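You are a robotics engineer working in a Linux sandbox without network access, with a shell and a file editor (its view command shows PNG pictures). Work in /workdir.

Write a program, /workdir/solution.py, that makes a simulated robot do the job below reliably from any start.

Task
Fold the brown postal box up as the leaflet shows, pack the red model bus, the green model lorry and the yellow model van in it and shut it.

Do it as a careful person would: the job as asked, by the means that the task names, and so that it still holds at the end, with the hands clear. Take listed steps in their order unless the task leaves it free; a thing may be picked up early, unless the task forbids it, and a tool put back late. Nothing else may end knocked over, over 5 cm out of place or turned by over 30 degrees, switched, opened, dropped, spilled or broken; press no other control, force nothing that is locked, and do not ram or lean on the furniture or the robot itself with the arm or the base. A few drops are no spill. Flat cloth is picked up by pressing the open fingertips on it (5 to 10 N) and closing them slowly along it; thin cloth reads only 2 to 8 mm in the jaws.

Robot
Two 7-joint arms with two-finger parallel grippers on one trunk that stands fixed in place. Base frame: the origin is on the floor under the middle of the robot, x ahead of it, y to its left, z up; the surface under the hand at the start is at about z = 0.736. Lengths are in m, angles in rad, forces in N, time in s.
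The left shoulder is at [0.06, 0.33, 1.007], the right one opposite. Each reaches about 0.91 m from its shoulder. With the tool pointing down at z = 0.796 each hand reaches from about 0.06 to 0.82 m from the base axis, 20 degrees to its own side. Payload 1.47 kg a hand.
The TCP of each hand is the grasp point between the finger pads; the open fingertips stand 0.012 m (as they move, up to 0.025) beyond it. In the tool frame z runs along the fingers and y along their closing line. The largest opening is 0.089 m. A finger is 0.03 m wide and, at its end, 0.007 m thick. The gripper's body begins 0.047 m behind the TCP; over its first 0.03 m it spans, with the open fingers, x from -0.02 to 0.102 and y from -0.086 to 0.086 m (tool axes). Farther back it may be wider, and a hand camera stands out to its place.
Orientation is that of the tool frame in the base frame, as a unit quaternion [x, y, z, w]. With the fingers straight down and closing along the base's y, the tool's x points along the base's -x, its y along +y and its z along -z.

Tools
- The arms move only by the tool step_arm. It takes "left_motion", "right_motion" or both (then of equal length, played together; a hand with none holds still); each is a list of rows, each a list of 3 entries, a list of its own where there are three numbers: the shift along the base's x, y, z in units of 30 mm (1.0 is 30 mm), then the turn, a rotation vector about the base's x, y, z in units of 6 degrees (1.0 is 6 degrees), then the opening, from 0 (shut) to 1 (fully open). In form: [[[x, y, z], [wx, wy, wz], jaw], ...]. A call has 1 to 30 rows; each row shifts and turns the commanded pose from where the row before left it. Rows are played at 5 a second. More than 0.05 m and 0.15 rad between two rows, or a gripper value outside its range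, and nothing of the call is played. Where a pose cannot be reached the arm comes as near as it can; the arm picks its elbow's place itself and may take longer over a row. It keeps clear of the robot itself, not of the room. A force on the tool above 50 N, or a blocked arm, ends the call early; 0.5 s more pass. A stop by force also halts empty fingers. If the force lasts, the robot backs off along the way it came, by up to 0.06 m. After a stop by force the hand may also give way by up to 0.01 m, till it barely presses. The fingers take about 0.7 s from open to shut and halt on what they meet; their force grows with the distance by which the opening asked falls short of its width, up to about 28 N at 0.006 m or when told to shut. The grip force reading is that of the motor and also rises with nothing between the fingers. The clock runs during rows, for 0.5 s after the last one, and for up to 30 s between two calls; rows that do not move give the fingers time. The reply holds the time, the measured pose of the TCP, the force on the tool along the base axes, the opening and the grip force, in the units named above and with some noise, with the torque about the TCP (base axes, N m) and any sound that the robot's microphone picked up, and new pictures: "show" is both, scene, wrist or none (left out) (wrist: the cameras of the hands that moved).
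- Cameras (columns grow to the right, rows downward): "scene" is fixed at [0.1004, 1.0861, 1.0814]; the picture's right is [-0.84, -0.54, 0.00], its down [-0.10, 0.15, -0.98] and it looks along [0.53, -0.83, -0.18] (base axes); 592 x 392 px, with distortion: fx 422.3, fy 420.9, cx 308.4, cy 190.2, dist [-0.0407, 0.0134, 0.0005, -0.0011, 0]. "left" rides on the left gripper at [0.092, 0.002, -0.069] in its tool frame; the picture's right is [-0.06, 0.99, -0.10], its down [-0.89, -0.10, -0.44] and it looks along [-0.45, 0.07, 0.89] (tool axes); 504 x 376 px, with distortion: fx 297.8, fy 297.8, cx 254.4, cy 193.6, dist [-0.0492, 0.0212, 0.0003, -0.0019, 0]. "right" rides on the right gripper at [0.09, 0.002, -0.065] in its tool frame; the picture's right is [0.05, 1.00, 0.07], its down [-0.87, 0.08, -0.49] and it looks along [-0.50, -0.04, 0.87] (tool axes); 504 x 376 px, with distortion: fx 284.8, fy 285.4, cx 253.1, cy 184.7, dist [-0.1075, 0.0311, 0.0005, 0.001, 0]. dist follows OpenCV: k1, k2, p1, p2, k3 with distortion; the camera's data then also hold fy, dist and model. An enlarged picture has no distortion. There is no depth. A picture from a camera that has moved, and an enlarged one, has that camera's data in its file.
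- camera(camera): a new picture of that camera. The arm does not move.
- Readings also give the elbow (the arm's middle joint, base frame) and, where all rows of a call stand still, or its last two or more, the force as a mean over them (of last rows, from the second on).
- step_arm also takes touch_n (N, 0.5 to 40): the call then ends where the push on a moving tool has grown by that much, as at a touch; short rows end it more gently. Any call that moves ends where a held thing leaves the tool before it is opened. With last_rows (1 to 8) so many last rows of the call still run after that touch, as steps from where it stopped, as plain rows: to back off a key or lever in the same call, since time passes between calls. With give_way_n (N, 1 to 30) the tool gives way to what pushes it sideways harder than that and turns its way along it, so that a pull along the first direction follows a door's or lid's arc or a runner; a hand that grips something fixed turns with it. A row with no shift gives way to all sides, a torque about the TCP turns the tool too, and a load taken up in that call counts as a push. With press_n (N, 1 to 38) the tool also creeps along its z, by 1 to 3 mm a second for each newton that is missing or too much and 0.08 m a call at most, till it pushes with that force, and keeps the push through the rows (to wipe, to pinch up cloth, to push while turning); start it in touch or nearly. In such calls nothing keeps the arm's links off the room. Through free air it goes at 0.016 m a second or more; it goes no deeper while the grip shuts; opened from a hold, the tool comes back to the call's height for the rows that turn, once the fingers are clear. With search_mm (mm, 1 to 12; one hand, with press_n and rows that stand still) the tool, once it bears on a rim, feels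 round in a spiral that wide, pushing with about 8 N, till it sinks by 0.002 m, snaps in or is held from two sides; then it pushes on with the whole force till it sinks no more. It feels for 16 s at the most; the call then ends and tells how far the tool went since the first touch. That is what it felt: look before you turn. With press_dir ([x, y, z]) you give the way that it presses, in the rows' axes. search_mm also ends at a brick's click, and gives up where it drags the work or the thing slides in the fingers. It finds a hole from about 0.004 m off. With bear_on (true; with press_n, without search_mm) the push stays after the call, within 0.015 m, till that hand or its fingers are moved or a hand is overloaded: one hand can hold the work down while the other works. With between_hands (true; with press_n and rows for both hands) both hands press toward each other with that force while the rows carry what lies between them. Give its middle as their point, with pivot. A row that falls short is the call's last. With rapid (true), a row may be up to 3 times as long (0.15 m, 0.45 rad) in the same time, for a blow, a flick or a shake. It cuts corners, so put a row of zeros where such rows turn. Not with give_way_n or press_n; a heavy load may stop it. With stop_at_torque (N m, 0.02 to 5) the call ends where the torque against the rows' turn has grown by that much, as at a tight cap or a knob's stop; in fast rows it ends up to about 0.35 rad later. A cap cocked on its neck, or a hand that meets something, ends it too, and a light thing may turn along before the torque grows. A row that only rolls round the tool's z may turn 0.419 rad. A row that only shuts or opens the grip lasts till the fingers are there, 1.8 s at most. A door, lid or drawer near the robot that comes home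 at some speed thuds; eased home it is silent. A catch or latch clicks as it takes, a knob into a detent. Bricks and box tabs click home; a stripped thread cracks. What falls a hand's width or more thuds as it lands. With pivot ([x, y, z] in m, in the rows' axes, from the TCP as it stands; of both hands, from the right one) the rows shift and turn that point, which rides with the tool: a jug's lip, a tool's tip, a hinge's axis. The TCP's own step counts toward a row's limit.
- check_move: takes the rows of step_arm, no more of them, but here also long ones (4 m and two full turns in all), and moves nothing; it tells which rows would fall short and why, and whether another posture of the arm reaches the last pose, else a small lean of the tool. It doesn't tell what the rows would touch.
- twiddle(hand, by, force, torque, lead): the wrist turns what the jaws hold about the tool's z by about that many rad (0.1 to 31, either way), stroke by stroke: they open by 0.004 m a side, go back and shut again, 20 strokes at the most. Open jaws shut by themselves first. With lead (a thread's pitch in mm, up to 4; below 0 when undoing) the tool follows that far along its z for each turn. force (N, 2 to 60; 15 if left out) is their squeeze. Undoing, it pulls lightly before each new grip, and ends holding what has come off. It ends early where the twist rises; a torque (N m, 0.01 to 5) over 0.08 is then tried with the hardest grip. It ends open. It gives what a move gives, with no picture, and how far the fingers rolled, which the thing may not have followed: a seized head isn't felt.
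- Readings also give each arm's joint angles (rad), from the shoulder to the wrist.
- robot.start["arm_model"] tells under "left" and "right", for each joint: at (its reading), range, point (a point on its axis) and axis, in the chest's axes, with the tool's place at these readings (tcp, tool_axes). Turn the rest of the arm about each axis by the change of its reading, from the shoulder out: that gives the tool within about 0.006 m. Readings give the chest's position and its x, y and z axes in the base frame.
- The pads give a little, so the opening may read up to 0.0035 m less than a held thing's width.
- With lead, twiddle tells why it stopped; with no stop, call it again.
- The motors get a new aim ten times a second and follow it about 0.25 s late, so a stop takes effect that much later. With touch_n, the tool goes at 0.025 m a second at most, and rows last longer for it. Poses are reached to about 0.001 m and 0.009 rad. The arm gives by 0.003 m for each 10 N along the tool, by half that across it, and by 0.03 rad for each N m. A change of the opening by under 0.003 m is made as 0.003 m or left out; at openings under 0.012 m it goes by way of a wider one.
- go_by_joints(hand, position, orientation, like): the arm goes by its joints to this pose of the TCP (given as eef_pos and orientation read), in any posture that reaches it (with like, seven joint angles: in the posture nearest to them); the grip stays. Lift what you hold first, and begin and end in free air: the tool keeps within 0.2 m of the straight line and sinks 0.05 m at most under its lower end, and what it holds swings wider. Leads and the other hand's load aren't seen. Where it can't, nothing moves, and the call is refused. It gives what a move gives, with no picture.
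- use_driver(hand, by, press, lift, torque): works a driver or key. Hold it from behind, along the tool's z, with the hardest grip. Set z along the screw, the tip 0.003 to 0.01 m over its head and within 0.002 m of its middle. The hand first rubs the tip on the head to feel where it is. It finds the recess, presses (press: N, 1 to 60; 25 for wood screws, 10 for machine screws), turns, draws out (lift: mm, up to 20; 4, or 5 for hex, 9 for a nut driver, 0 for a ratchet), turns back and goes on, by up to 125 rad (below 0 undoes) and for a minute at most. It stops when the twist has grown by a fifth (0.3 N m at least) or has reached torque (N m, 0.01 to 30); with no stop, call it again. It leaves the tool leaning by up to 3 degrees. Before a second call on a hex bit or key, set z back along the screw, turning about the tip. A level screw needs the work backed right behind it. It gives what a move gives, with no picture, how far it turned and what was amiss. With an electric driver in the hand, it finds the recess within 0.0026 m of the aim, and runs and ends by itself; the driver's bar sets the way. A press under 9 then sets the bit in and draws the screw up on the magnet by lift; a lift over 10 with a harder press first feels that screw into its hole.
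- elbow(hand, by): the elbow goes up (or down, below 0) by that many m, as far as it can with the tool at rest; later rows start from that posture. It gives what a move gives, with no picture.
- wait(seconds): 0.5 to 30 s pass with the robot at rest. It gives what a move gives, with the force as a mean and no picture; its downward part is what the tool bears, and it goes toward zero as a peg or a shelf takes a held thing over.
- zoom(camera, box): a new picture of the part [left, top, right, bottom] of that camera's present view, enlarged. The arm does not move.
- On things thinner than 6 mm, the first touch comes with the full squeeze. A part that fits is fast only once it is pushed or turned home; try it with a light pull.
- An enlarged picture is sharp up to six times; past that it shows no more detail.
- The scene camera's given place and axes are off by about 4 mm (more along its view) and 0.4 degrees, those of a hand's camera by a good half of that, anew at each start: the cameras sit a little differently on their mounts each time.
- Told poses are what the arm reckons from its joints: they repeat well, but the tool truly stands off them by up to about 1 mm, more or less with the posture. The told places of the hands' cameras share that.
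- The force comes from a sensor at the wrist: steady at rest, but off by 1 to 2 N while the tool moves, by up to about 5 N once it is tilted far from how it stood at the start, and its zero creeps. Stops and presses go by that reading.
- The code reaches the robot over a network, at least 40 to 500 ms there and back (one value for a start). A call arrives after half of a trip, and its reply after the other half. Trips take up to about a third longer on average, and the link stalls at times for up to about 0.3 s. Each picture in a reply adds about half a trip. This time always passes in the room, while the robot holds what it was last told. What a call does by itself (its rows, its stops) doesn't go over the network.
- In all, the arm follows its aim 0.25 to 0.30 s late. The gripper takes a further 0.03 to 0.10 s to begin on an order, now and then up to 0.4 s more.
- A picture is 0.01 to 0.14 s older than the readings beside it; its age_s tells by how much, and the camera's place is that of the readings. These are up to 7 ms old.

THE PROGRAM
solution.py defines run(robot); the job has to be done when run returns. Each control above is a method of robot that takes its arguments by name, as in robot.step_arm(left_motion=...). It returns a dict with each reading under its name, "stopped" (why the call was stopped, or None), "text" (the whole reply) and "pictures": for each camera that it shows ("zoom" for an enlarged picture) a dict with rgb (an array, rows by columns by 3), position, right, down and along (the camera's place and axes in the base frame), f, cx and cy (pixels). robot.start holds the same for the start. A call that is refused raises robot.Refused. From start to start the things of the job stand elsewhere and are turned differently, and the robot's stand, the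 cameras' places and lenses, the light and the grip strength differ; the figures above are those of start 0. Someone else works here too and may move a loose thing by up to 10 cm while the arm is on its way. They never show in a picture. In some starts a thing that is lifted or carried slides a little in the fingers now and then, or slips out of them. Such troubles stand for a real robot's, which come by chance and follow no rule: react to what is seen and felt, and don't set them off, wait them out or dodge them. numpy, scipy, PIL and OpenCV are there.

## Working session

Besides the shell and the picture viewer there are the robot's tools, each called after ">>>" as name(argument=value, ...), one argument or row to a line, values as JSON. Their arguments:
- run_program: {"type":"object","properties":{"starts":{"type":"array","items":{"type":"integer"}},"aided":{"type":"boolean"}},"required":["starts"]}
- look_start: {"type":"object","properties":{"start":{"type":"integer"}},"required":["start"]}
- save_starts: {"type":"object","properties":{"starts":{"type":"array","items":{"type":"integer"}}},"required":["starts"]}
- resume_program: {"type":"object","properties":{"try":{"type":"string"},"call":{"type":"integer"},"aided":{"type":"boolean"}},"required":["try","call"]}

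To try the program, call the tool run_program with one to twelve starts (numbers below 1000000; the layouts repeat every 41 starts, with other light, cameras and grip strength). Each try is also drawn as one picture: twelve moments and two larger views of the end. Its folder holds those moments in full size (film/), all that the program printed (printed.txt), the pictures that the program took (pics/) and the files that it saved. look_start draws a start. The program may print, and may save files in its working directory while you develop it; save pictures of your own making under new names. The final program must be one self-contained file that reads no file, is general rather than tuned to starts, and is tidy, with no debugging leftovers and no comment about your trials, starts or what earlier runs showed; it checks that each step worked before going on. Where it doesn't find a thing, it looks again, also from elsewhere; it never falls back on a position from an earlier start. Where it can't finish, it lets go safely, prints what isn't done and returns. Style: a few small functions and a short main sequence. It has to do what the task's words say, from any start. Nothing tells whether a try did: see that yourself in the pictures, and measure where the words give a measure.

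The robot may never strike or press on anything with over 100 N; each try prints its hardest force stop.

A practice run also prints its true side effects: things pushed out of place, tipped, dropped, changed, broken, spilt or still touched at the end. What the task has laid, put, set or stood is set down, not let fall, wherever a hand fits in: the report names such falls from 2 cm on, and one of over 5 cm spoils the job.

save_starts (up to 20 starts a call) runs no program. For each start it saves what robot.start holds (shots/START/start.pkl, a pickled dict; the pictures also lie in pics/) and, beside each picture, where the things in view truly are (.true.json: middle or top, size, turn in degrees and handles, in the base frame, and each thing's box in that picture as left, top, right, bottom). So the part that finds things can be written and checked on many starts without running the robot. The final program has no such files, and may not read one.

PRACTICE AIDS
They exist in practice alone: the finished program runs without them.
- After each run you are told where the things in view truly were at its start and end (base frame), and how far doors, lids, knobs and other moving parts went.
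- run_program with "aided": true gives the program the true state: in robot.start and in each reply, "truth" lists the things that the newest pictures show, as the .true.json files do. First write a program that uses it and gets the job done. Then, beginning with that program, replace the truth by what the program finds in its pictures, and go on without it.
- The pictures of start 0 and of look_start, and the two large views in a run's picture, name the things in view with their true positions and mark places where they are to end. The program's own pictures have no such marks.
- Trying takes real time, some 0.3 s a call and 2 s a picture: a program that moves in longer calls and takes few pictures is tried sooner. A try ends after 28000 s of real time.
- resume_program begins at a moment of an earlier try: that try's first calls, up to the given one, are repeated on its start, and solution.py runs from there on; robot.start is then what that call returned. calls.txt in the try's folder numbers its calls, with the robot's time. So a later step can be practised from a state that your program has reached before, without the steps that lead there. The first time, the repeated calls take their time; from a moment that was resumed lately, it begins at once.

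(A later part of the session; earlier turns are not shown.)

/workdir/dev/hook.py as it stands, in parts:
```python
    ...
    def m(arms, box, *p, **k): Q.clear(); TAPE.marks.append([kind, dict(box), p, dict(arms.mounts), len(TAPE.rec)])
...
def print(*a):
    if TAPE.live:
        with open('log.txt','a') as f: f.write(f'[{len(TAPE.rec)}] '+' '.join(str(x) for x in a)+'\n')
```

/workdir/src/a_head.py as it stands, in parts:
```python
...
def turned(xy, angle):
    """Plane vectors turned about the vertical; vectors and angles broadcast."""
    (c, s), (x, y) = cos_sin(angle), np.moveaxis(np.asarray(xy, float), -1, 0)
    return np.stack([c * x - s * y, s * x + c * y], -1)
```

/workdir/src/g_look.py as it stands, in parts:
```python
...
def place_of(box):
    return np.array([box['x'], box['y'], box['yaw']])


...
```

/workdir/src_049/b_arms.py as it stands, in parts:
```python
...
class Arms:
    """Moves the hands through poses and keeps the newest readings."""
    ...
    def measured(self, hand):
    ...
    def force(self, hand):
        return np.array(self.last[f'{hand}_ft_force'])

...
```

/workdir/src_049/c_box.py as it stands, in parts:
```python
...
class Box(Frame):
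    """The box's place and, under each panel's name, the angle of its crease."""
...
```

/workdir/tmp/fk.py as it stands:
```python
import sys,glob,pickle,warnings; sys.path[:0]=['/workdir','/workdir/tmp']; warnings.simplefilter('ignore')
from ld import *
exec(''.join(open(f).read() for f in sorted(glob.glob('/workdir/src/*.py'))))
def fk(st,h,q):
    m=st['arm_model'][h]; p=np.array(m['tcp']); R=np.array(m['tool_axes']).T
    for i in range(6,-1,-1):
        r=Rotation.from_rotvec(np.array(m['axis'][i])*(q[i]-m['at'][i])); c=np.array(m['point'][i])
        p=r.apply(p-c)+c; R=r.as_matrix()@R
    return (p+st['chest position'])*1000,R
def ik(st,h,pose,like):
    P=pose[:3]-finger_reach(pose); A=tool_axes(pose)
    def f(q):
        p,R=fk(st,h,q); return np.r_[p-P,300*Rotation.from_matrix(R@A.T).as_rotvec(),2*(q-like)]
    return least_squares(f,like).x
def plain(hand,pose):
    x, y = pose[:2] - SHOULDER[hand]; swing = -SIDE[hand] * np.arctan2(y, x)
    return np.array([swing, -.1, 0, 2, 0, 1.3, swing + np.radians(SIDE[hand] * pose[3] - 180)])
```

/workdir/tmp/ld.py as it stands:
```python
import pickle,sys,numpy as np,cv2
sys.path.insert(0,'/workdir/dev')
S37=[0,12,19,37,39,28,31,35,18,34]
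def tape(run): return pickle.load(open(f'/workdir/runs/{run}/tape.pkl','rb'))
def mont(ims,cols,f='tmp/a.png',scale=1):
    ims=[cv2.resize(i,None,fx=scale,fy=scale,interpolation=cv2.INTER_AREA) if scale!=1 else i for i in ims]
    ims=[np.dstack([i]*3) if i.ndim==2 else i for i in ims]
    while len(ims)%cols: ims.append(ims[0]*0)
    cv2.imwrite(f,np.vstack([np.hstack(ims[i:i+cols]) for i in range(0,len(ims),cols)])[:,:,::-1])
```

```bash
cd /workdir && cat lg2; cat sm; ls; ls runs 2>/dev/null | tail -5; cat tmp/pics.py; cat dev/hook.py dev/slip.py
```

```text
#!/bin/bash
# lg2 run [skip-regex]
for d in runs/$1_start*; do echo == $d; grep -v "${2:-^$}" $d/log.txt | cut -c1-${W:-190}; done; date
#!/usr/bin/env python3
import sys,glob,re,time
for d in sorted(glob.glob(f'/workdir/runs/{sys.argv[1]}_start*'),key=lambda d:int(d.split('start')[1])):
    L=open(d+'/log.txt').read().split('\n'); o=[]; info=[]
    for l in L:
        m=re.search(r'look ([\d.]+)x(\d+) at \S+ e (\S+)',l)
        if m:
            e=max(abs(float(v)) for v in m[3].split(','))
            if float(m[1])<.78 or e>2.5: o.append(l)
            info+=[f'{k}{v}' for k,v in re.findall(r' (LS|RS|IW|LW|RW|FL|LID) -?\d+/(-?\d+)',l) if f'{k}{v}' not in info]
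        elif 'ajar' in l: info.append('aj'+l.split()[-1][:2])
        elif 'slide' in l and '!' not in l: info.append('s')
        elif 'goal' in l:
            if float(l.split()[-1])>5: o.append(l)
        elif ' set ' in l:
            m=re.search(r'\[\(\[(.*?)\], (\S+?)\)',l); info.append(l.split()[2][0]+(':'+','.join(str(int(float(v))) for v in m[1].split(','))+('T'+m[2])*(m[2]!='0') if m else '?'))
        elif '] survey' in l:
            if float(l.split()[2])<.95 or abs(float(l.split()[4]))>1: o.append(l)
        elif 'glance' in l:
            if float(l.split()[2])<.4: o.append(l)
        elif l.endswith('lock_inner_wall heard: click, click'): pass
        elif ' end ' in l: info.append(l.split('{')[0])
        elif l: o.append(l)
    print('==',d.split('start')[1],' '.join(info))
    for l in o[:int(sys.argv[2]) if len(sys.argv)>2 else 8]: print('  ',re.sub(r'\(the readings.*?stop\)|; the commanded pose.*|fold_box>|work>|attempt>|, approached as far as the arm can','',l)[:190])
print(time.ctime())
__pycache__
dev
lg
lg2
mk
mk2
pics
runs
shots
sm
solution.py
src
src_049
start0
tmp
051_start84
051_start87
051_start91
051_start93
051_start94
exec(open('/workdir/tmp/fk.py').read())
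ims=[]
for a in sys.argv[1:]:
    run,c=a.split(':'); st,rec=tape(run.replace('_','_start'))
    for c in map(int,c.split(',')):
        im=np.array(next(iter(rec[c-1][2]['pictures'].values()))['rgb']); cv2.putText(im,f'{run} {c}',(5,20),0,.6,(255,0,255),2); cv2.line(im,(0,259),(20,259),(255,0,255)); ims.append(im)
mont(ims,3)

# ===== development hook: logs truth, optionally repairs vision by it
PB = 'brown postal box'
SH={'left side':'LS','right side':'RS','left front ear':'LFE','right front ear':'RFE','left back ear':'LBE','right back ear':'RBE','front wall':'FW','wall top':'WT','inner wall':'IW','back wall':'BW','lid':'LID','flap':'FL','left wing':'LW','right wing':'RW'}
TN={'flap':'lid flap','left wing':'left lid wing','right wing':'right lid wing'}
def things_of(rec):
    T = {}
    for r in rec[-2:] if rec[-1][0] == 'camera' else rec[-1:]:
        T.update({t['name']: t for t in r[2].get('truth', [])})
    return T
def truebox(T):
    M={'':(0,0),' back wall':(71.5,0),' front wall':(-71.5,0),' left side':(0,86.5),' right side':(0,-86.5)}
    out = {k: T[PB+' '+TN.get(k,k)]['now'] for k in SH if PB+' '+TN.get(k,k) in T}
    a=np.array([M[k] for k in M if PB+k in T]); b=np.array([T[PB+k].get('pivot',T[PB+k]['centre'])[:2] for k in M if PB+k in T])*1000
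    if len(a) > 1:
        A=a-a.mean(0);B=b-b.mean(0); th=np.degrees(np.arctan2((A[:,0]*B[:,1]-A[:,1]*B[:,0]).sum(),(A*B).sum()))
        c=b.mean(0)-turned(a.mean(0),th); out.update(x=c[0],y=c[1],yaw=th)
    if PB in T: out['z']=T[PB]['centre'][2]*1000-1.5
    return out
def versus(box, tag, keys=()):
    t = truebox(things_of(TAPE.rec)); o = tag
    if 'x' in t:
        e = [*turned([box['x']-t['x'], box['y']-t['y']], -t['yaw']), (box['yaw']-t['yaw']+180)%360-180]
        o += f" at {t['x']:.0f},{t['y']:.0f},{t['yaw']:.0f} e {e[0]:.1f},{e[1]:.1f},{e[2]:.1f}"
    else: e = [0, 0, 0]; o += f" seen {box['x']:.0f},{box['y']:.0f},{box['yaw']:.0f}"
    o += ''.join(f" {SH[k]} {box[k]:.0f}/{t.get(k, np.nan):.0f}" for k in SH if abs(box[k]-t.get(k,box[k])) > 7 or (k in keys and 'ear' not in k))
    if REPAIR and max(map(abs, e)) > 3: box.update({k: t[k] for k in ('x','y','yaw')}); o += ' REPAIRED'
    print(o); return t
Q = []
_ci = Crease.__init__
def _ci2(self, box, panel, *a): _ci(self, box, panel, *a); self.panel = panel
Crease.__init__ = _ci2
def wrap(name, after=None, before=None):
    f = globals()[name]
    def g(*a, **k):
        if before: before(*a, **k)
        r = f(*a, **k)
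        if after: after(r, *a, **k)
        return r
    globals()[name] = g
def mark(kind):
    def m(arms, box, *p, **k): Q.clear(); TAPE.marks.append([kind, dict(box), p, dict(arms.mounts), len(TAPE.rec)])
    return m
wrap('fit_box', lambda r, *a, **k: Q.append(r))
wrap('approach', lambda r, arms, box, *a: Q[-1] < .6 and versus(box, f'  glance {Q[-1]:.2f}'), lambda arms, box, g: mark('glance')(arms, box))
_look = look
def look(arms, box, *p, **k):
    mark('look')(arms, box, *p); r = None
    try: r = _look(arms, box, *p, **k)
    except Failed as e:
        print('LOOK FAILED', e)
        if not REPAIR: raise
        box.update({k: v for k, v in truebox(things_of(TAPE.rec)).items() if k != 'z'})
    versus(box, f'look {max(Q+[0]):.2f}x{len(Q)}', p[0] if p else ()); return r
def _sv(r, arms):
    t = truebox({t['name']: t for c in TAPE.rec for t in c[2].get('truth', [])})
    print(f"survey {Q[-1]:.2f} dz {r[0]['z']-t.get('z',np.nan):.1f} edge {r[1].edge[0]} at", place_of(r[0]).round()); TAPE.table = (r[1].edge, r[1].room)
wrap('survey', _sv)
wrap('best_place', lambda r, table, stage, now: print('goal', r.round(), 'strain', strain(table, stage, now).round(), strain(table, stage, r).round()))
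wrap('slide_blank', None, lambda arms, box, to, turn: print('  slide', (to - box.point([59,0,0])[:2]).round(), round(turn)))
wrap('prise_up', lambda r, *a: (lambda v: v < 16 and print('  ajar', v))(truebox(things_of(TAPE.rec)).get(a[1].panel, 99)))

wrap('set_down', lambda r, arms, box, n: print('  set', n, [(box_local(box, t), t['tilt']) for k, t in things_of(TAPE.rec).items() if k.endswith(n)]))
def box_local(box, t): c = np.array(t['centre']) * 1000 - box.point([0, 0, 0]); return np.round([*turned(c[:2], -box['yaw']), c[2], (t['yaw'] - box['yaw'] + 90) % 180 - 90]).tolist()
import pickle, traceback, builtins
class Tape:
    def __init__(s, robot, resume=None):
        s.robot = robot; s.Refused = robot.Refused; s.rec = []; s.old = []; s.start = robot.start; s.marks = []; s.table = None
        if resume:
            s.start, rec = pickle.load(open(f'/workdir/runs/{resume[0]}/tape.pkl', 'rb')); s.old = rec[:resume[1]]
    @property
    def live(s): return len(s.rec) >= len(s.old)
    def __getattr__(s, name):
        def call(**kw):
            if len(s.rec) < len(s.old):
                n, k, r = s.old[len(s.rec)]
                assert n == name, (len(s.rec), n, name)
                for m in ('left_motion', 'right_motion'):
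                    if m in k or m in kw:
                        a = np.array([[*x[0], *x[1], x[2]] for x in k[m]]); c = np.array([[*x[0], *x[1], x[2]] for x in kw[m]])
                        assert a.shape == c.shape and abs(a - c).max() < .02, ('tape differs at call', len(s.rec) + 1)
            else:
                r = getattr(s.robot, name)(**kw)
            r['where'] = '>'.join(f.name for f in traceback.extract_stack() if f.name in WHERE)
            s.rec.append((name, kw, r))
            for l in r['text'].split('\n'):
                if name != 'camera' and not l.startswith(('clock','left_','right_','chest','left joints','right joints')) and 'changed by as' not in l and 'left the tool' not in l and 'stops so far' not in l: print('   !', r['where'], l[:260])
            return r
        return call
WHERE = {k for k, v in list(globals().items()) if callable(v)} - {'run', 'g', 'call'}
_run = run
def run(robot):
    global TAPE
    TAPE = t = Tape(robot, RESUME)
    try:
        _run(t)
    except Failed as e:
        t.old = []; print('FAILED', e, t.rec[-1][2]['where'])
    except Exception:
        t.old = []; print(traceback.format_exc()[-1200:])
    print('end', [c[2]['clock'] for c in t.rec if 'clock' in c[2]][-1], {SH.get(k, k): round(v) for k, v in truebox(things_of(t.rec)).items()})
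    pickle.dump((t.start, t.rec), open('tape.pkl', 'wb')); pickle.dump((t.marks, t.table), open('marks.pkl', 'wb'))
def print(*a):
    if TAPE.live:
        with open('log.txt','a') as f: f.write(f'[{len(TAPE.rec)}] '+' '.join(str(x) for x in a)+'\n')


# ===== development only: lets a carried model fall, to exercise the recovery
_set_down, BUDGET = set_down, [2]
def set_down(arms, box, name):
    rng = np.random.default_rng(int(arms.last['clock'] * 10))
    if BUDGET[0] and rng.random() < .75 and arms.grips('right'):
        BUDGET[0] -= 1
        way = arms.in_steps({'right': [box.pose([2, -170, 74], -180, gap=14), box.pose([2, MODELS[name][2], 74], -180, gap=14)]}, 20)[:, 0]
        way = way[:rng.integers(1, len(way) + 1)]
        arms.go('right', *way, step=20)
        here = arms.aim['right']; tilt = here + [0, 0, 6, 0, *turned((rng.uniform(0, 30), 0), here[3] + rng.choice([0, 180, 60, -60])), 0]
        tilt[5] = abs(tilt[5])
        arms.go('right', tilt, with_gap(tilt, 45), with_gap(tilt, 45), with_gap(tilt, 45), shifted(here, z=20))
        arms.pictures(['right'])
        print('  DROP', name, [(box_local(box, t), t['tilt']) for k, t in things_of(TAPE.rec).items() if k.endswith(name)])
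    _set_down(arms, box, name)
```

```bash
cd /workdir && cat runs/051_start84/log.txt | cut -c1-220; sed -n '/\[29/,$p' runs/051_start106/log.txt | cut -c1-200; sed -n '/\[1[4-9]/,$p' runs/051_start100/log.txt | cut -c1-200; cat tmp/fk.py tmp/j.py tmp/t9.py
```

```text
[19] survey 0.99 dz -0.1 edge 200 at [457.  95. -39.]
[19] goal [408 100  -6] strain 69.0 18.0
[19]   slide [ 33. -26.] 0
[31] look 0.99x2 at 493,68,-38 e -1.0,0.2,0.1
[31]   slide [-3. -0.] 32
[40] look 1.00x4 at 487,47,-14 e -0.9,0.4,0.0
[40]   slide [-77.  60.] 8
[49] look 1.00x4 at 409,105,-6 e -0.6,0.2,0.1
[67] look 0.99x2 at 409,105,-6 e -0.5,-0.3,-0.1 LS 85/86
[85] look 0.97x2 at 409,105,-6 e -0.5,0.3,-0.1 RS 86/88
[105] look 0.97x2 at 411,107,-6 e -0.6,0.2,0.0
[125] look 0.98x2 at 411,106,-6 e -0.5,0.3,0.0
[125] goal [352  28   0] strain 57.0 -6.0
[136] look 0.94x2 at 353,27,0 e -0.5,-0.1,0.2
[144]    ! fold_box>work>attempt>fold_inner_wall>overfold>prise_up left hand out of reach, approached as far as the arm can: row 4 (row 4: the arm would meet the robot's body; short by 0.003 m and 0.0 rad)
[144] A step was broken off: a pose is out of reach.
[149] look 0.93x2 at 353,27,0 e -0.4,0.1,0.1 FW -3/nan IW 8/nan
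[161]   ajar -1.2
[170] look 0.94x2 at 353,27,0 e -0.3,0.3,-0.0 FW -2/nan IW 5/nan
[182]   ajar -1.3
[191] look 0.94x2 at 352,27,0 e -0.5,0.0,0.2 FW -2/nan IW 4/nan
[191] Not done: folding, packing and shutting the box, because the inner wall does not stay folded.
[192] end 392.6 {'LS': 87, 'RS': 88, 'LFE': 82, 'RFE': 82, 'LBE': 82, 'RBE': 83, 'BW': 0, 'LID': 0, 'LW': 0, 'RW': 0, 'x': 352, 'y': 27, 'yaw': 0, 'z': 740}
[29] look 0.99x2 at 520,166,3 e 0.3,1.0,-0.0
[48] look 0.98x2 at 521,166,3 e 0.3,1.1,0.0 LS 80/85
[67] look 0.97x2 at 522,166,3 e 0.0,1.2,-0.0 RS 82/86
[87] look 0.98x2 at 522,167,3 e 0.1,1.2,-0.0
[109] look 0.97x2 at 526,165,3 e 0.4,1.3,-0.1
[109] goal [520 132   0] strain 24.0 -6.0
[119] look 0.97x2 at 520,130,0 e 0.3,1.0,0.0
[130]   ajar 11.9
[139] look 0.97x2 at 522,131,0 e 0.8,1.3,-0.1 FW 1/1 IW 82/85
[154] look 0.97x2 at 522,131,-0 e 1.0,1.0,0.1 FW 44/44 IW 50/54
[171]    ! fold_box>work>attempt>lock_inner_wall heard: click, click
[178] look 0.90x2 at 524,132,0 e 0.0,1.6,-0.2 LS 80/89 FW 87/89 WT 152/87 IW 95/92
[178] goal [420 172   0] strain 98.0 -6.0
[186] look 0.88x2 at 420,172,0 e 0.5,1.8,-0.3
[206] look 0.86x2 at 421,172,0 e 0.1,1.8,-0.1 LW 90/97
[225] look 0.85x2 at 423,171,0 e 0.0,1.7,-0.1 RW 95/98
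[225] goal [392 180   0] strain 20.0 -6.0
[229]   glance 0.54 at 423,171,0 e 0.0,1.7,-0.1
[233] look 0.87x2 at 392,180,0 e -0.5,2.0,-0.3
[245]   ajar 14.1
[253] look 0.87x2 at 392,180,1 e -1.6,2.0,-0.3 FL 71/nan
[273] look 0.84x2 at 392,181,1 e -0.7,1.8,-0.4 BW 35/32 FL 49/55
[273] goal [432 156   0] strain 45.0 -6.0
[283] look 0.79x2 at 432,155,0 e -0.8,1.7,-0.3
[297]   DROP van [([66.0, -232.0, 16.0, -69.0], 15)]
[297] A step was broken off: the van is not in the grip.
[300] look 0.84x2 at 432,155,0 e -0.7,2.1,-0.3 BW 35/32
[315]   DROP bus [([0.0, 42.0, 14.0, 2.0], 0)]
[315] A step was broken off: the bus is not in the grip.
[318] look 0.82x2 at 434,153,0 e -0.0,1.9,-0.4 BW 35/32
[347]   set lorry [([3.0, 1.0, 13.0, 0.0], 0)]
[350] look 0.87x2 at 434,153,0 e -0.3,2.0,-0.3 BW 35/32
[377]   set van [([4.0, -42.0, 14.0, -0.0], 0)]
[380] look 0.86x2 at 434,153,0 e -0.3,1.9,-0.3 BW 35/32
[394] Not done: packing and shutting the box, because the bus cannot be found.
[396] end 944.6 {'LS': 89, 'RS': 89, 'LBE': 84, 'RBE': 84, 'WT': 87, 'BW': 32, 'LID': 4, 'FL': 55, 'LW': 97, 'RW': 98, 'x': 434, 'y': 153, 'yaw': 0, 'z': 734}
[18] survey 1.00 dz 0.4 edge 266 at [517. 187. -76.]
[18] goal [444 148  -9] strain 231.0 -3.0
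[18]   slide [ 4. 11.] 48
[30] look 1.00x4 at 502,184,-41 e -1.2,0.3,0.1
[30]   slide [-10.  -6.] 32
[39] look 1.00x4 at 490,159,-16 e -0.9,0.4,0.1
[39]   slide [-44.  -5.] 7
[48] look 1.00x2 at 446,149,-10 e -0.8,0.8,0.2
[67] look 1.00x2 at 447,149,-10 e -0.9,0.2,0.1 LS 82/85
[86] look 0.98x2 at 447,150,-10 e -0.6,0.5,0.2 RS 85/88
[106] look 0.99x2 at 448,150,-10 e -0.9,0.7,0.1
[126] look 0.98x2 at 448,150,-10 e -0.6,0.5,0.1
[126] goal [424  68   0] strain 66.0 -6.0
[136] look 0.98x2 at 424,68,0 e -0.6,0.2,0.1
[147]   ajar 13.3
[156] look 0.97x2 at 419,65,-1 e -0.1,0.1,0.2 FW -0/nan IW 81/83
[171] look 0.95x2 at 419,65,-1 e -0.2,0.8,-0.0 FW 42/41 IW 64/66
[179]    ! fold_box>work>attempt>lock_inner_wall left hand out of reach, approached as far as the arm can: row 11 (row 11: the arm would meet the robot's body; short by 0.004 m and 0.0 rad)
[179] A step was broken off: a pose is out of reach.
[186] look 0.93x2 at 445,63,-3 e -0.3,1.1,-0.0 FW 39/48 WT 84/3 IW 94/66
[190]   glance 0.58 at 445,63,-3 e -0.3,1.1,-0.0 FW 39/48 WT 84/3 IW 94/66
[202]    ! fold_box>work>attempt>lock_inner_wall heard: click, click
[208] look 0.98x2 at 454,65,-2 e -0.4,-0.1,0.3 LFE 79/90 FW 87/89 WT 165/87 IW 95/93
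[208] goal [340 132   0] strain 33.0 -5.0
[217] look 0.95x2 at 341,131,0 e -0.5,1.2,-0.2
[236] look 0.95x2 at 341,131,0 e -0.6,1.4,-0.2 LW 94/98
[255] look 0.97x2 at 342,130,0 e -0.6,0.8,-0.1 RW 94/98
[255] goal [340 132   0] strain -6.0 -6.0
[275] look 0.95x2 at 341,131,1 e -0.7,1.4,-0.2 FL 75/nan
[294] look 0.89x2 at 342,130,1 e -0.8,1.6,-0.5 BW 34/31 FL 51/55
[294] goal [392 116   0] strain 35.0 -6.0
[304] look 0.95x2 at 392,116,0 e -0.7,0.5,-0.2
[319]   DROP bus [([5.0, -71.0, 13.0, -1.0], 0)]
[319] A step was broken off: the bus is not in the grip.
[322] look 0.97x2 at 393,117,-0 e -0.6,1.5,0.1 BW 34/nan
[346]   set lorry [([0.0, -0.0, 14.0, -1.0], 0)]
[349] look 0.97x2 at 394,117,-0 e -1.1,0.5,0.3 BW 34/nan
[371] A step was broken off: the bus is not in the grip.
[374] look 0.96x2 at 397,118,0 e -1.1,0.6,-0.3 BW 34/nan
[400]   DROP van [([-15.0, -137.0, 11.0, 6.0], 0)]
[400] A step was broken off: the van is not in the grip.
[403] look 0.95x2 at 397,118,0 e -0.9,0.3,-0.2 BW 34/nan
[431]   set van [([-5.0, -41.0, 14.0, -0.0], 0)]
[434] look 0.97x2 at 397,117,0 e -0.7,0.9,-0.3 BW 34/nan
[447] Not done: packing and shutting the box, because the bus cannot be found.
[448] end 920.0 {'LS': 89, 'RS': 89, 'LFE': 90, 'RFE': 90, 'RBE': 84, 'FW': 89, 'WT': 86, 'IW': 93, 'RW': 98, 'x': 397, 'y': 117, 'yaw': 0, 'z': 736}
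import sys,glob,pickle,warnings; sys.path[:0]=['/workdir','/workdir/tmp']; warnings.simplefilter('ignore')
from ld import *
exec(''.join(open(f).read() for f in sorted(glob.glob('/workdir/src/*.py'))))
def fk(st,h,q):
    m=st['arm_model'][h]; p=np.array(m['tcp']); R=np.array(m['tool_axes']).T
    for i in range(6,-1,-1):
        r=Rotation.from_rotvec(np.array(m['axis'][i])*(q[i]-m['at'][i])); c=np.array(m['point'][i])
        p=r.apply(p-c)+c; R=r.as_matrix()@R
    return (p+st['chest position'])*1000,R
def ik(st,h,pose,like):
    P=pose[:3]-finger_reach(pose); A=tool_axes(pose)
    def f(q):
        p,R=fk(st,h,q); return np.r_[p-P,300*Rotation.from_matrix(R@A.T).as_rotvec(),2*(q-like)]
    return least_squares(f,like).x
def plain(hand,pose):
    x, y = pose[:2] - SHOULDER[hand]; swing = -SIDE[hand] * np.arctan2(y, x)
    return np.array([swing, -.1, 0, 2, 0, 1.3, swing + np.radians(SIDE[hand] * pose[3] - 180)])
import sys; sys.path[:0]=['/workdir','/workdir/tmp']
from ld import *
st,rec=tape(sys.argv[1]); h=sys.argv[4] if len(sys.argv)>4 else 'right'
for i in range(int(sys.argv[2]),int(sys.argv[3])+1):
    n,k,r=rec[i-1]
    if n=='camera' or not (h+'_motion' in k or k.get('hand')==h): continue
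    print(i,n[:5],r['where'].split('>')[-1][:8],np.round(np.array(r[h+'_eef_pos'])*1000),np.round(np.array(r[h+'_elbow'])*1000),np.round(r[h+'_joint angles'],2),[l[:150] for l in r['text'].split('\n') if not l.startswith(('clock','left_','right_','chest','left joints','right joints'))])
exec(open('/workdir/tmp/fk.py').read())
from multiprocessing import Pool
D=pickle.load(open('/workdir/tmp/D.pkl','rb')); L={int(r.split('start')[1])%41:v for r,v in D.items() if v[4]}
def one(s):
    sw,edge,room,rows,marks=L[s]; T=Table(edge,room); now=place_of(marks[0][1]); o=f'{s:2d}'
    for st in (SIDES,FRONT,WINGS,BACK,SHUT):
        g=best_place(T,st,now); mv=not strain(T,st,now)<max(strain(T,st,g)+7,1)
        if mv: now=g
        cl=T.clearance(placed(now,np.vstack([st.outline,st.room]))).min()
        az=(-(placed(now,st.right)-SHOULDER['right'])@turned((0,1),33)).max()
        o+=f" | {','.join(map(str,now.round().astype(int))) if mv else '':11s} c{cl:3.0f} a{az:4.0f}"
    return o
print('\n'.join(Pool(2).map(one,sorted(L))))
```

```bash
cd /workdir && grep -l "robot's body" runs/0[3-5]*/log.txt | while read f; do echo $f; grep -B2 "robot's body" $f | cut -c1-170 | sed 's/fold_box>work>attempt>//; s/, approached as far as the arm can//' | head -4; done 2>/dev/null | head -80; echo; for f in runs/04[3-9]*/log.txt runs/05*/log.txt; do grep -m1 " FW .* IW " $f | awk -v f=$f '{print $5, f}'; done | sort -n | head -24; python3 tmp/j.py 051_start84 137 165 left;  python3 tmp/j.py 051_start100 172 195 left
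```

```text
runs/037_start39/log.txt
[3]    ! right hand out of reach: row 1 (row 1: joint 7 at its end (1 is at the shoulder); short by 0.0 m and 0.122 rad)
[4]    ! right hand out of reach: row 1 (row 1: joint 7 at its end (1 is at the shoulder); short by 0.0 m and 0.122 rad)
[5]    ! left hand out of reach: row 17 (row 17: the arm would meet the robot's body; short by 0.004 m and 0.052 rad)
runs/042_start35/log.txt
[242]    ! fold_box>work>lock_inner_wall>set_about stops so far: 1, the hardest at 53 N
[243]    ! fold_box>work>lock_inner_wall stops so far: 2, the hardest at 53 N
[243]    ! fold_box>work>lock_inner_wall stopped in row 10 (left hand): the arm was blocked (arm near the robot's body); the commanded pose is now the measured one
[243] Looking again: stopped in row 10 (left hand): the arm was blocked (arm near the robot's body); the commanded pose is now the measured one.
runs/046_start11/log.txt
[169] look 0.98x2 at 446,83,-1 e -0.2,0.2,0.0 FW -1/nan IW 82/86
[184] look 0.98x2 at 446,84,-1 e -0.1,0.2,-0.1 FW 43/42 IW 65/66
[192]    ! lock_inner_wall stopped in row 11 (left hand): the arm was blocked (arm near the robot's body); the commanded pose is now the measured on
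[192] A step was broken off: stopped in row 11 (left hand): the arm was blocked (arm near the robot's body); the commanded pose is now the measured one.
runs/051_start100/log.txt
[156] look 0.97x2 at 419,65,-1 e -0.1,0.1,0.2 FW -0/nan IW 81/83
[171] look 0.95x2 at 419,65,-1 e -0.2,0.8,-0.0 FW 42/41 IW 64/66
[179]    ! lock_inner_wall left hand out of reach: row 11 (row 11: the arm would meet the robot's body; short by 0
runs/051_start84/log.txt
[125] goal [352  28   0] strain 57.0 -6.0
[136] look 0.94x2 at 353,27,0 e -0.5,-0.1,0.2
[144]    ! fold_inner_wall>overfold>prise_up left hand out of reach: row 4 (row 4: the arm would meet the robot's 

353,27,0 runs/051_start84/log.txt
400,34,-0 runs/046_start2/log.txt
416,49,2 runs/051_start121/log.txt
419,65,-1 runs/051_start100/log.txt
421,59,-0 runs/049_start37/log.txt
441,74,0 runs/047_start25/log.txt
446,83,-1 runs/046_start11/log.txt
448,82,3 runs/047_start11/log.txt
453,84,-0 runs/051_start91/log.txt
457,88,-0 runs/051_start93/log.txt
458,105,-1 runs/050_start75/log.txt
458,84,-1 runs/045_start5/log.txt
459,75,-0 runs/051_start87/log.txt
460,91,-0 runs/051_start117/log.txt
467,91,-1 runs/046_start9/log.txt
471,53,3 runs/046_start20/log.txt
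471,96,-11 runs/045_start2/log.txt
472,117,3 runs/044_start35/log.txt
475,116,-0 runs/047_start26/log.txt
478,101,-0 runs/049_start34/log.txt
478,107,-1 runs/050_start32/log.txt
480,93,-0 runs/051_start102/log.txt
481,100,-0 runs/046_start18/log.txt
481,115,-1 runs/045_start6/log.txt
137 step_ approach [186.  16. 856.] [ -26.  335. 1292.] [ 0.5  -0.39  0.77  2.7   0.26  0.71  2.62] []
140 step_ approach [186.  16. 781.] [  54.  286. 1301.] [ 0.25 -0.08  1.    2.75 -0.09  0.4   2.9 ] []
144 step_ prise_up [188.  17. 770.] [  77.  281. 1300.] [ 0.19 -0.    1.01  2.75 -0.27  0.36  3.02] ["left hand out of reach, approached as far as the arm can: row 4 (row 4: the arm would meet the robot's body; short by 0.003 m and 0.0 rad)"]
147 step_ look [420. 147. 992.] [  37.  319. 1304.] [ 0.17 -0.24  0.28  2.21  0.07  1.17  1.98] []
150 step_ approach [186.  16. 857.] [ -28.  333. 1291.] [ 0.47 -0.4   0.8   2.69  0.28  0.72  2.61] []
153 step_ approach [186.  16. 781.] [  52.  286. 1301.] [ 0.21 -0.09  1.03  2.75 -0.06  0.4   2.88] []
157 step_ prise_up [204.  15. 768.] [  96.  281. 1298.] [ 0.12  0.05  1.01  2.72 -0.37  0.38  3.05] []
158 step_ prise_up [207.  15. 768.] [  99.  281. 1298.] [ 0.12  0.06  1.    2.71 -0.38  0.38  3.04] []
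159 step_ prise_up [211.  15. 768.] [ 101.  281. 1298.] [ 0.11  0.06  1.    2.71 -0.38  0.38  3.04] []
160 step_ prise_up [225.  16. 805.] [  40.  290. 1301.] [ 0.19 -0.14  0.96  2.7   0.05  0.49  2.69] []
161 step_ prise_up [188.  16. 772.] [  22.  269. 1296.] [-0.2  -0.18  1.51  2.78 -0.08  0.32  2.96] []
162 step_ overfold [255.  16. 789.] [ -74.  229. 1253.] [-0.33 -0.55  1.7   2.76  0.28  0.23  2.72] []
164 step_ overfold [221.  16. 808.] [  -4.  277. 1293.] [-0.04 -0.29  1.25  2.69  0.34  0.53  2.47] []
172 step_ approach [327. 105. 880.] [ -36.  342. 1288.] [ 0.37 -0.48  0.47  2.83 -0.09  0.51  2.44] []
175 step_ approach [328. 104. 802.] [  34.  290. 1301.] [-0.05 -0.22  0.82  2.86 -0.45  0.19  2.76] []
179 step_ lock_inn [353. 105. 823.] [ -49.  218. 1260.] [-0.47 -0.58  1.31  2.92 -0.59 -0.08  3.08] ["left hand out of reach, approached as far as the arm can: row 11 (row 11: the arm would meet the robot's body; short by 0.004 m and 0.0 rad)"]
180 step_ attempt [351. 105. 820.] [ -49.  218. 1261.] [-0.47 -0.57  1.31  2.93 -0.58 -0.08  3.07] ["stopped in row 2 (left hand): the force on the tool changed by as much as was asked; the commanded pose now lies on the row's line, as far along as th"]
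181 step_ attempt [355. 104. 820.] [ -48.  213. 1259.] [-0.5  -0.58  1.34  2.92 -0.58 -0.1   3.07] []
184 step_ look [459. 186. 989.] [  62.  324. 1305.] [ 0.24 -0.16  0.11  2.15  0.02  1.15  1.9 ] []
187 step_ approach [355. 107. 846.] [  14.  314. 1301.] [ 0.22 -0.3   0.51  2.81 -0.23  0.32  2.46] []
190 step_ approach [355. 107. 801.] [  68.  294. 1302.] [-0.13 -0.12  0.78  2.8  -0.67  0.18  2.82] []
194 step_ lock_inn [393. 104. 796.] [ 142.  314. 1293.] [-0.32  0.14  0.9   2.52 -0.26  0.51  2.32] []
195 step_ lock_inn [390. 104. 787.] [ 153.  317. 1290.] [-0.3   0.18  0.88  2.51 -0.29  0.52  2.34] []
```

```bash
cd /workdir && cat > tmp/t18.py <<'E'
exec(open('/workdir/tmp/fk.py').read())
st,rec=tape(sys.argv[1]); h=sys.argv[4] if len(sys.argv)>4 else 'left'
marks,_=pickle.load(open(f'/workdir/runs/{sys.argv[1]}/marks.pkl','rb'))
class R: start=st
A=Arms(R)
for i in range(1,int(sys.argv[3])+1):
    n,k,r=rec[i-1]
    if n=='camera': continue
    A.last=r; p=A.measured(h); A.aim[h]=p
    if i<int(sys.argv[2]) or not (h+'_motion' in k or k.get('hand')==h): continue
    b=Box([m for m in marks if m[4]<=i][-1][1])
    l=np.r_[turned(p[:2]-place_of(b)[:2],-b['yaw']),p[2]-b['z']]
    print(i,r['where'].split('>')[-1][:10],len(k.get(h+'_motion',[])),l.round(1),p[3:].round(1),'F',A.force(h).round(1),r['stopped'] and r['stopped'][:60])
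E
python3 tmp/t18.py 051_start84 150 164; python3 tmp/t18.py 051_start100 137 150;  python3 tmp/t18.py 051_start100 172 181; ls runs/051_start84 runs/051_start84/film; grep -i "table\|trunk" runs/051_start84/*.txt | head -5 | cut -c1-300
```

```text
150 approach 20 [-164.6  -10.6   93. ] [ 2.703e+02 -6.100e+00 -1.000e-01  4.400e+01] F [-0.9 -0.3 -0.8] None
153 approach 3 [-164.4  -10.8   17.3] [270.3  -6.   -0.   44. ] F [-1.1 -0.3 -0.3] None
157 prise_up 11 [-146.8  -11.5    4.3] [ 2.704e+02 -5.900e+00  1.000e-01  4.450e+01] F [-2.8 -0.7  2.3] None
158 prise_up 2 [-143.6  -10.9    4.4] [ 2.702e+02 -5.800e+00 -1.000e-01  4.470e+01] F [-5.5  1.4  5.7] None
159 prise_up 2 [-139.8  -11.1    4.8] [270.2  -5.5  -0.   45.2] F [-5.5  0.4  6.1] None
160 prise_up 11 [-125.7  -10.8   41.1] [270.4  -6.   -0.   44. ] F [-0.9  0.  -0.4] None
161 prise_up 8 [-159.7   -9.8    8.7] [ 2.701e+02 -1.230e+01 -1.000e-01  4.400e+01] F [-0.6 -0.5 -0.7] None
162 overfold 21 [-85.8  -9.9  26.5] [270.2 -28.   -0.5  24.8] F [-1.4 -0.8 -1. ] None
164 overfold 7 [-130.   -10.    47.5] [ 2.7e+02 -6.0e+00 -2.0e-01  6.0e+01] F [-0.7  0.1 -0.4] None
137 approach 19 [-164.8  -10.1   94.7] [ 2.702e+02 -6.000e+00  2.000e-01  4.440e+01] F [-0.3 -0.1  0.4] None
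140 approach 3 [-164.6   -9.    17.1] [ 2.702e+02 -6.000e+00  2.000e-01  4.440e+01] F [-0.3  0.1  0.4] None
144 prise_up 11 [-153.2  -10.1    1.2] [269.5  -5.5  -0.3  46.8] F [-16.5   0.1   6.6] None
145 prise_up 11 [-153.4   -9.1    9.4] [269.4  -5.1  -0.4  44.4] F [-3.   0.1  0.2] stopped in row 3 (left hand): the held thing left the tool; 
146 prise_up 9 [-135.1   -8.9   39.5] [ 2.698e+02 -5.000e+00 -2.000e-01  4.630e+01] F [-13.2   3.4   9.4] None
147 prise_up 7 [-158.9   -9.5    7.3] [270.3 -12.2  -0.   44. ] F [-0.9 -0.5  0.3] None
148 overfold 21 [-85.6 -11.1  25.7] [ 2.704e+02 -2.820e+01  2.000e-01  2.440e+01] F [-3.6 -2.1  3. ] None
150 overfold 7 [-129.4  -10.5   45.3] [ 2.702e+02 -6.200e+00  2.000e-01  5.960e+01] F [-0.2  0.1  0. ] None
172 approach 16 [-87.4  37.8 129.2] [269.  -20.    0.   81.2] F [-1.2 -0.6  0.6] None
175 approach 4 [-86.8  37.1  50.7] [ 2.689e+02 -1.990e+01  2.000e-01  8.120e+01] F [-0.9 -0.7  0.3] None
179 lock_inner 20 [-52.3  38.1  68. ] [269.1 -38.    0.3  48.4] F [-3.3 -1.4  0. ] None
180 attempt 30 [-54.1  38.3  64.3] [269.1 -37.5   0.4  36.8] F [-8.  -1.4 -2.2] stopped in row 2 (left hand): the force on the tool changed 
181 attempt 2 [-51.4  37.6  66.3] [269.1 -37.9   0.6  53.2] F [-3.3 -1.7  1.7] None
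runs/051_start84:
calls.txt
film
film.png
log.txt
marks.pkl
pics
printed.txt
solution.py
tape.pkl

runs/051_start84/film:
00_0s.png
01_24s.png
02_48s.png
03_76s.png
04_101s.png
05_124s.png
06_146s.png
07_178s.png
08_220s.png
09_278s.png
10_328s.png
11_393s.png
```

```bash
cd /workdir && grep -H "survey " runs/0[45]*_start{2,43,84}/log.txt; python3 - <<'E'
import pickle
for r in ('046_start2','045_start2','051_start84'):
    print(r,pickle.load(open(f'/workdir/runs/{r}/marks.pkl','rb'))[1][0])
E
python3 tmp/pics.py 051_84:148,149,151,169,170,172
```

```text
runs/045_start2/log.txt:[18] survey 0.98 dz -0.1 edge 200 at [458.  95. -39.]
runs/046_start2/log.txt:[18] survey 0.98 dz 0.0 edge 200 at [458.  95. -39.]
runs/051_start84/log.txt:[19] survey 0.99 dz -0.1 edge 200 at [457.  95. -39.]
046_start2 (np.int64(200), np.float64(-0.024999999999999856))
045_start2 (np.int64(200), np.float64(-0.024999999999999856))
051_start84 (np.int64(200), np.float64(-0.01999999999999985))grep: runs/0[45]*_start43/log.txt: No such file or directory
```

View /workdir/tmp/a.png

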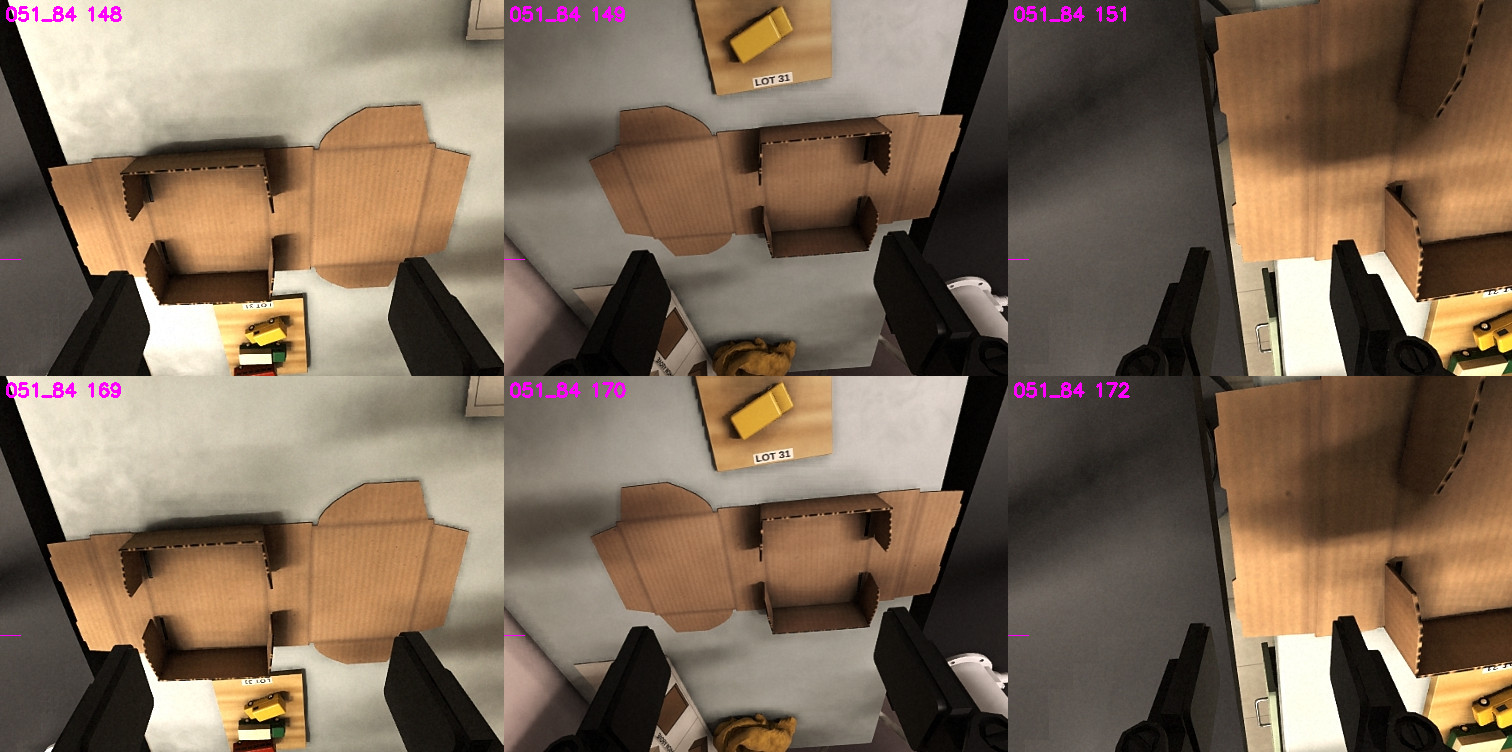

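```bash
cd /workdir && cat > tmp/t19.py <<'E'
exec(open('/workdir/tmp/fk.py').read())
from collections import defaultdict
D=defaultdict(list); E=defaultdict(list)
for d in sorted(glob.glob('/workdir/runs/05[01]_start*')):
    st,rec=tape(d.split('/')[-1]); e=defaultdict(list)
    for i,(n,k,r) in enumerate(rec[:-1]):
        if n=='step_arm' and 'left_motion' in k:
            w=[x for x in r['where'].split('>') if x not in('fold_box','work','attempt','set_about','overfold','carry_up')]
            if w and w[-1]=='approach' and rec[i+1][0]!='step_arm': D['>'.join(w)].append(r['left_joint angles'][2])
            if w: e[w[0]].append(r['left_elbow'][1]*1000)
    for k in e: E[k].append(min(e[k]))
for k,v in D.items(): print(k,len(v),np.percentile(v,[0,25,50,75,100]).round(2))
for k,v in E.items(): print(k,np.sort(v)[:8].round())
E
python3 tmp/t19.py; python3 tmp/j.py 051_start121 165 185 left; python3 -c "
import pickle
st,rec=pickle.load(open('/workdir/runs/051_start84/tape.pkl','rb')); print(st['arm_model']['left']['range'])"
```

```text
place_blank>slide_blank>approach 84 [-0.64 -0.21 -0.01  0.42  2.56]
fold_side>approach 48 [-0.94 -0.32 -0.06  0.02  0.28]
fold_ears>approach 48 [-0.65 -0.31 -0.16 -0.11  0.09]
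place_tray>drag_tray>approach 78 [-0.82 -0.16 -0.03  0.16  0.84]
fold_inner_wall>approach 26 [-0.27  0.06  0.16  0.38  0.8 ]
raise_front_wall>approach 23 [-2.01  0.07  0.22  0.39  0.62]
lock_inner_wall>approach 24 [-2.    0.15  0.27  0.49  0.59]
fold_wing>approach 46 [-0.4  -0.05  0.07  0.11  0.32]
fold_flap>approach 22 [-0.1   0.08  0.16  0.25  0.29]
raise_back_wall>approach 22 [-0.12  0.07  0.16  0.25  0.33]
shut>swing_lid_over>approach 21 [-0.12 -0.    0.07  0.12  0.21]
survey [210. 232. 244. 250. 253. 260. 262. 263.]
place_blank [138. 192. 194. 194. 197. 218. 231. 232.]
fold_side [255. 260. 266. 276. 276. 279. 283. 284.]
look [249. 251. 259. 259. 263. 264. 275. 277.]
fold_ears [207. 216. 221. 235. 245. 255. 264. 265.]
place_tray [218. 231. 243. 255. 263. 265. 277. 279.]
fold_inner_wall [186. 192. 193. 195. 196. 197. 197. 199.]
raise_front_wall [185. 271. 274. 276. 280. 281. 281. 284.]
lock_inner_wall [189. 218. 218. 219. 220. 224. 227. 227.]
fold_wing [261. 265. 266. 267. 267. 272. 279. 280.]
fold_flap [234. 245. 246. 249. 252. 260. 264. 268.]
raise_back_wall [242. 251. 253. 254. 257. 259. 270. 275.]
pack [324. 325. 326. 326. 329. 330. 330. 332.]
shut [241. 246. 248. 251. 254. 256. 258. 260.]
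 [410.]
165 step_ approach [322.  84. 809.] [  41.  296. 1302.] [ 0.09 -0.19  0.74  2.8  -0.51  0.29  2.92] []
169 step_ lock_inn [359.  86. 801.] [ 113.  299. 1298.] [-0.21  0.04  0.9   2.57 -0.13  0.51  2.4 ] []
170 step_ lock_inn [355.  85. 794.] [ 122.  301. 1297.] [-0.21  0.08  0.89  2.57 -0.14  0.52  2.42] []
177 step_ lock_inn [347.  85. 787.] [ 127.  302. 1296.] [-0.2   0.09  0.89  2.58 -0.15  0.51  2.43] []
179 step_ lock_inn [349.  84. 784.] [ 132.  303. 1294.] [-0.19  0.11  0.87  2.57 -0.18  0.5   2.44] []
181 step_ look [456. 172. 998.] [  51.  296. 1303.] [-0.29 -0.21  0.62  2.13  0.13  1.18  1.84] []
183 go_by look [455. 172. 997.] [  62.  327. 1305.] [ 0.35 -0.17  0.03  2.13  0.01  1.17  1.95] []
[[-3.05433, 3.05433], [-2.02458, 2.05949], [-3.05433, 3.05433], [-0.05236, 3.15905], [-3.05433, 3.05433], [-1.65806, 3.10669], [-3.05433, 3.05433]]
```

```bash
cd /workdir && python3 - <<'E'
import sys; sys.path[:0]=['/workdir','/workdir/tmp']
from ld import *
for r,a,b in (('051_start106',380,394),('051_start100',349,371),('051_start100',434,447)):
    st,rec=tape(r); print(r,[(i,rec[i-1][2]['where'].split('>')[-1][:5]) for i in range(a,b+1) if rec[i-1][0]=='camera'])
E
```

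```text
051_start106 [(380, 'look'), (383, 'find_'), (385, 'find_'), (387, 'find_'), (389, 'find_'), (391, 'find_'), (394, 'find_')]
051_start100 [(349, 'look'), (351, 'find_'), (353, 'find_'), (355, 'find_'), (357, 'find_'), (359, 'find_'), (365, 'look_'), (367, 'look_')]
051_start100 [(434, 'look'), (436, 'find_'), (438, 'find_'), (440, 'find_'), (442, 'find_'), (445, 'find_'), (447, 'find_')]
```

```bash
cd /workdir && python3 tmp/pics.py 051_106:385,387,389 051_100:359,365,367,436,438,440
```

```text
(no output)
```

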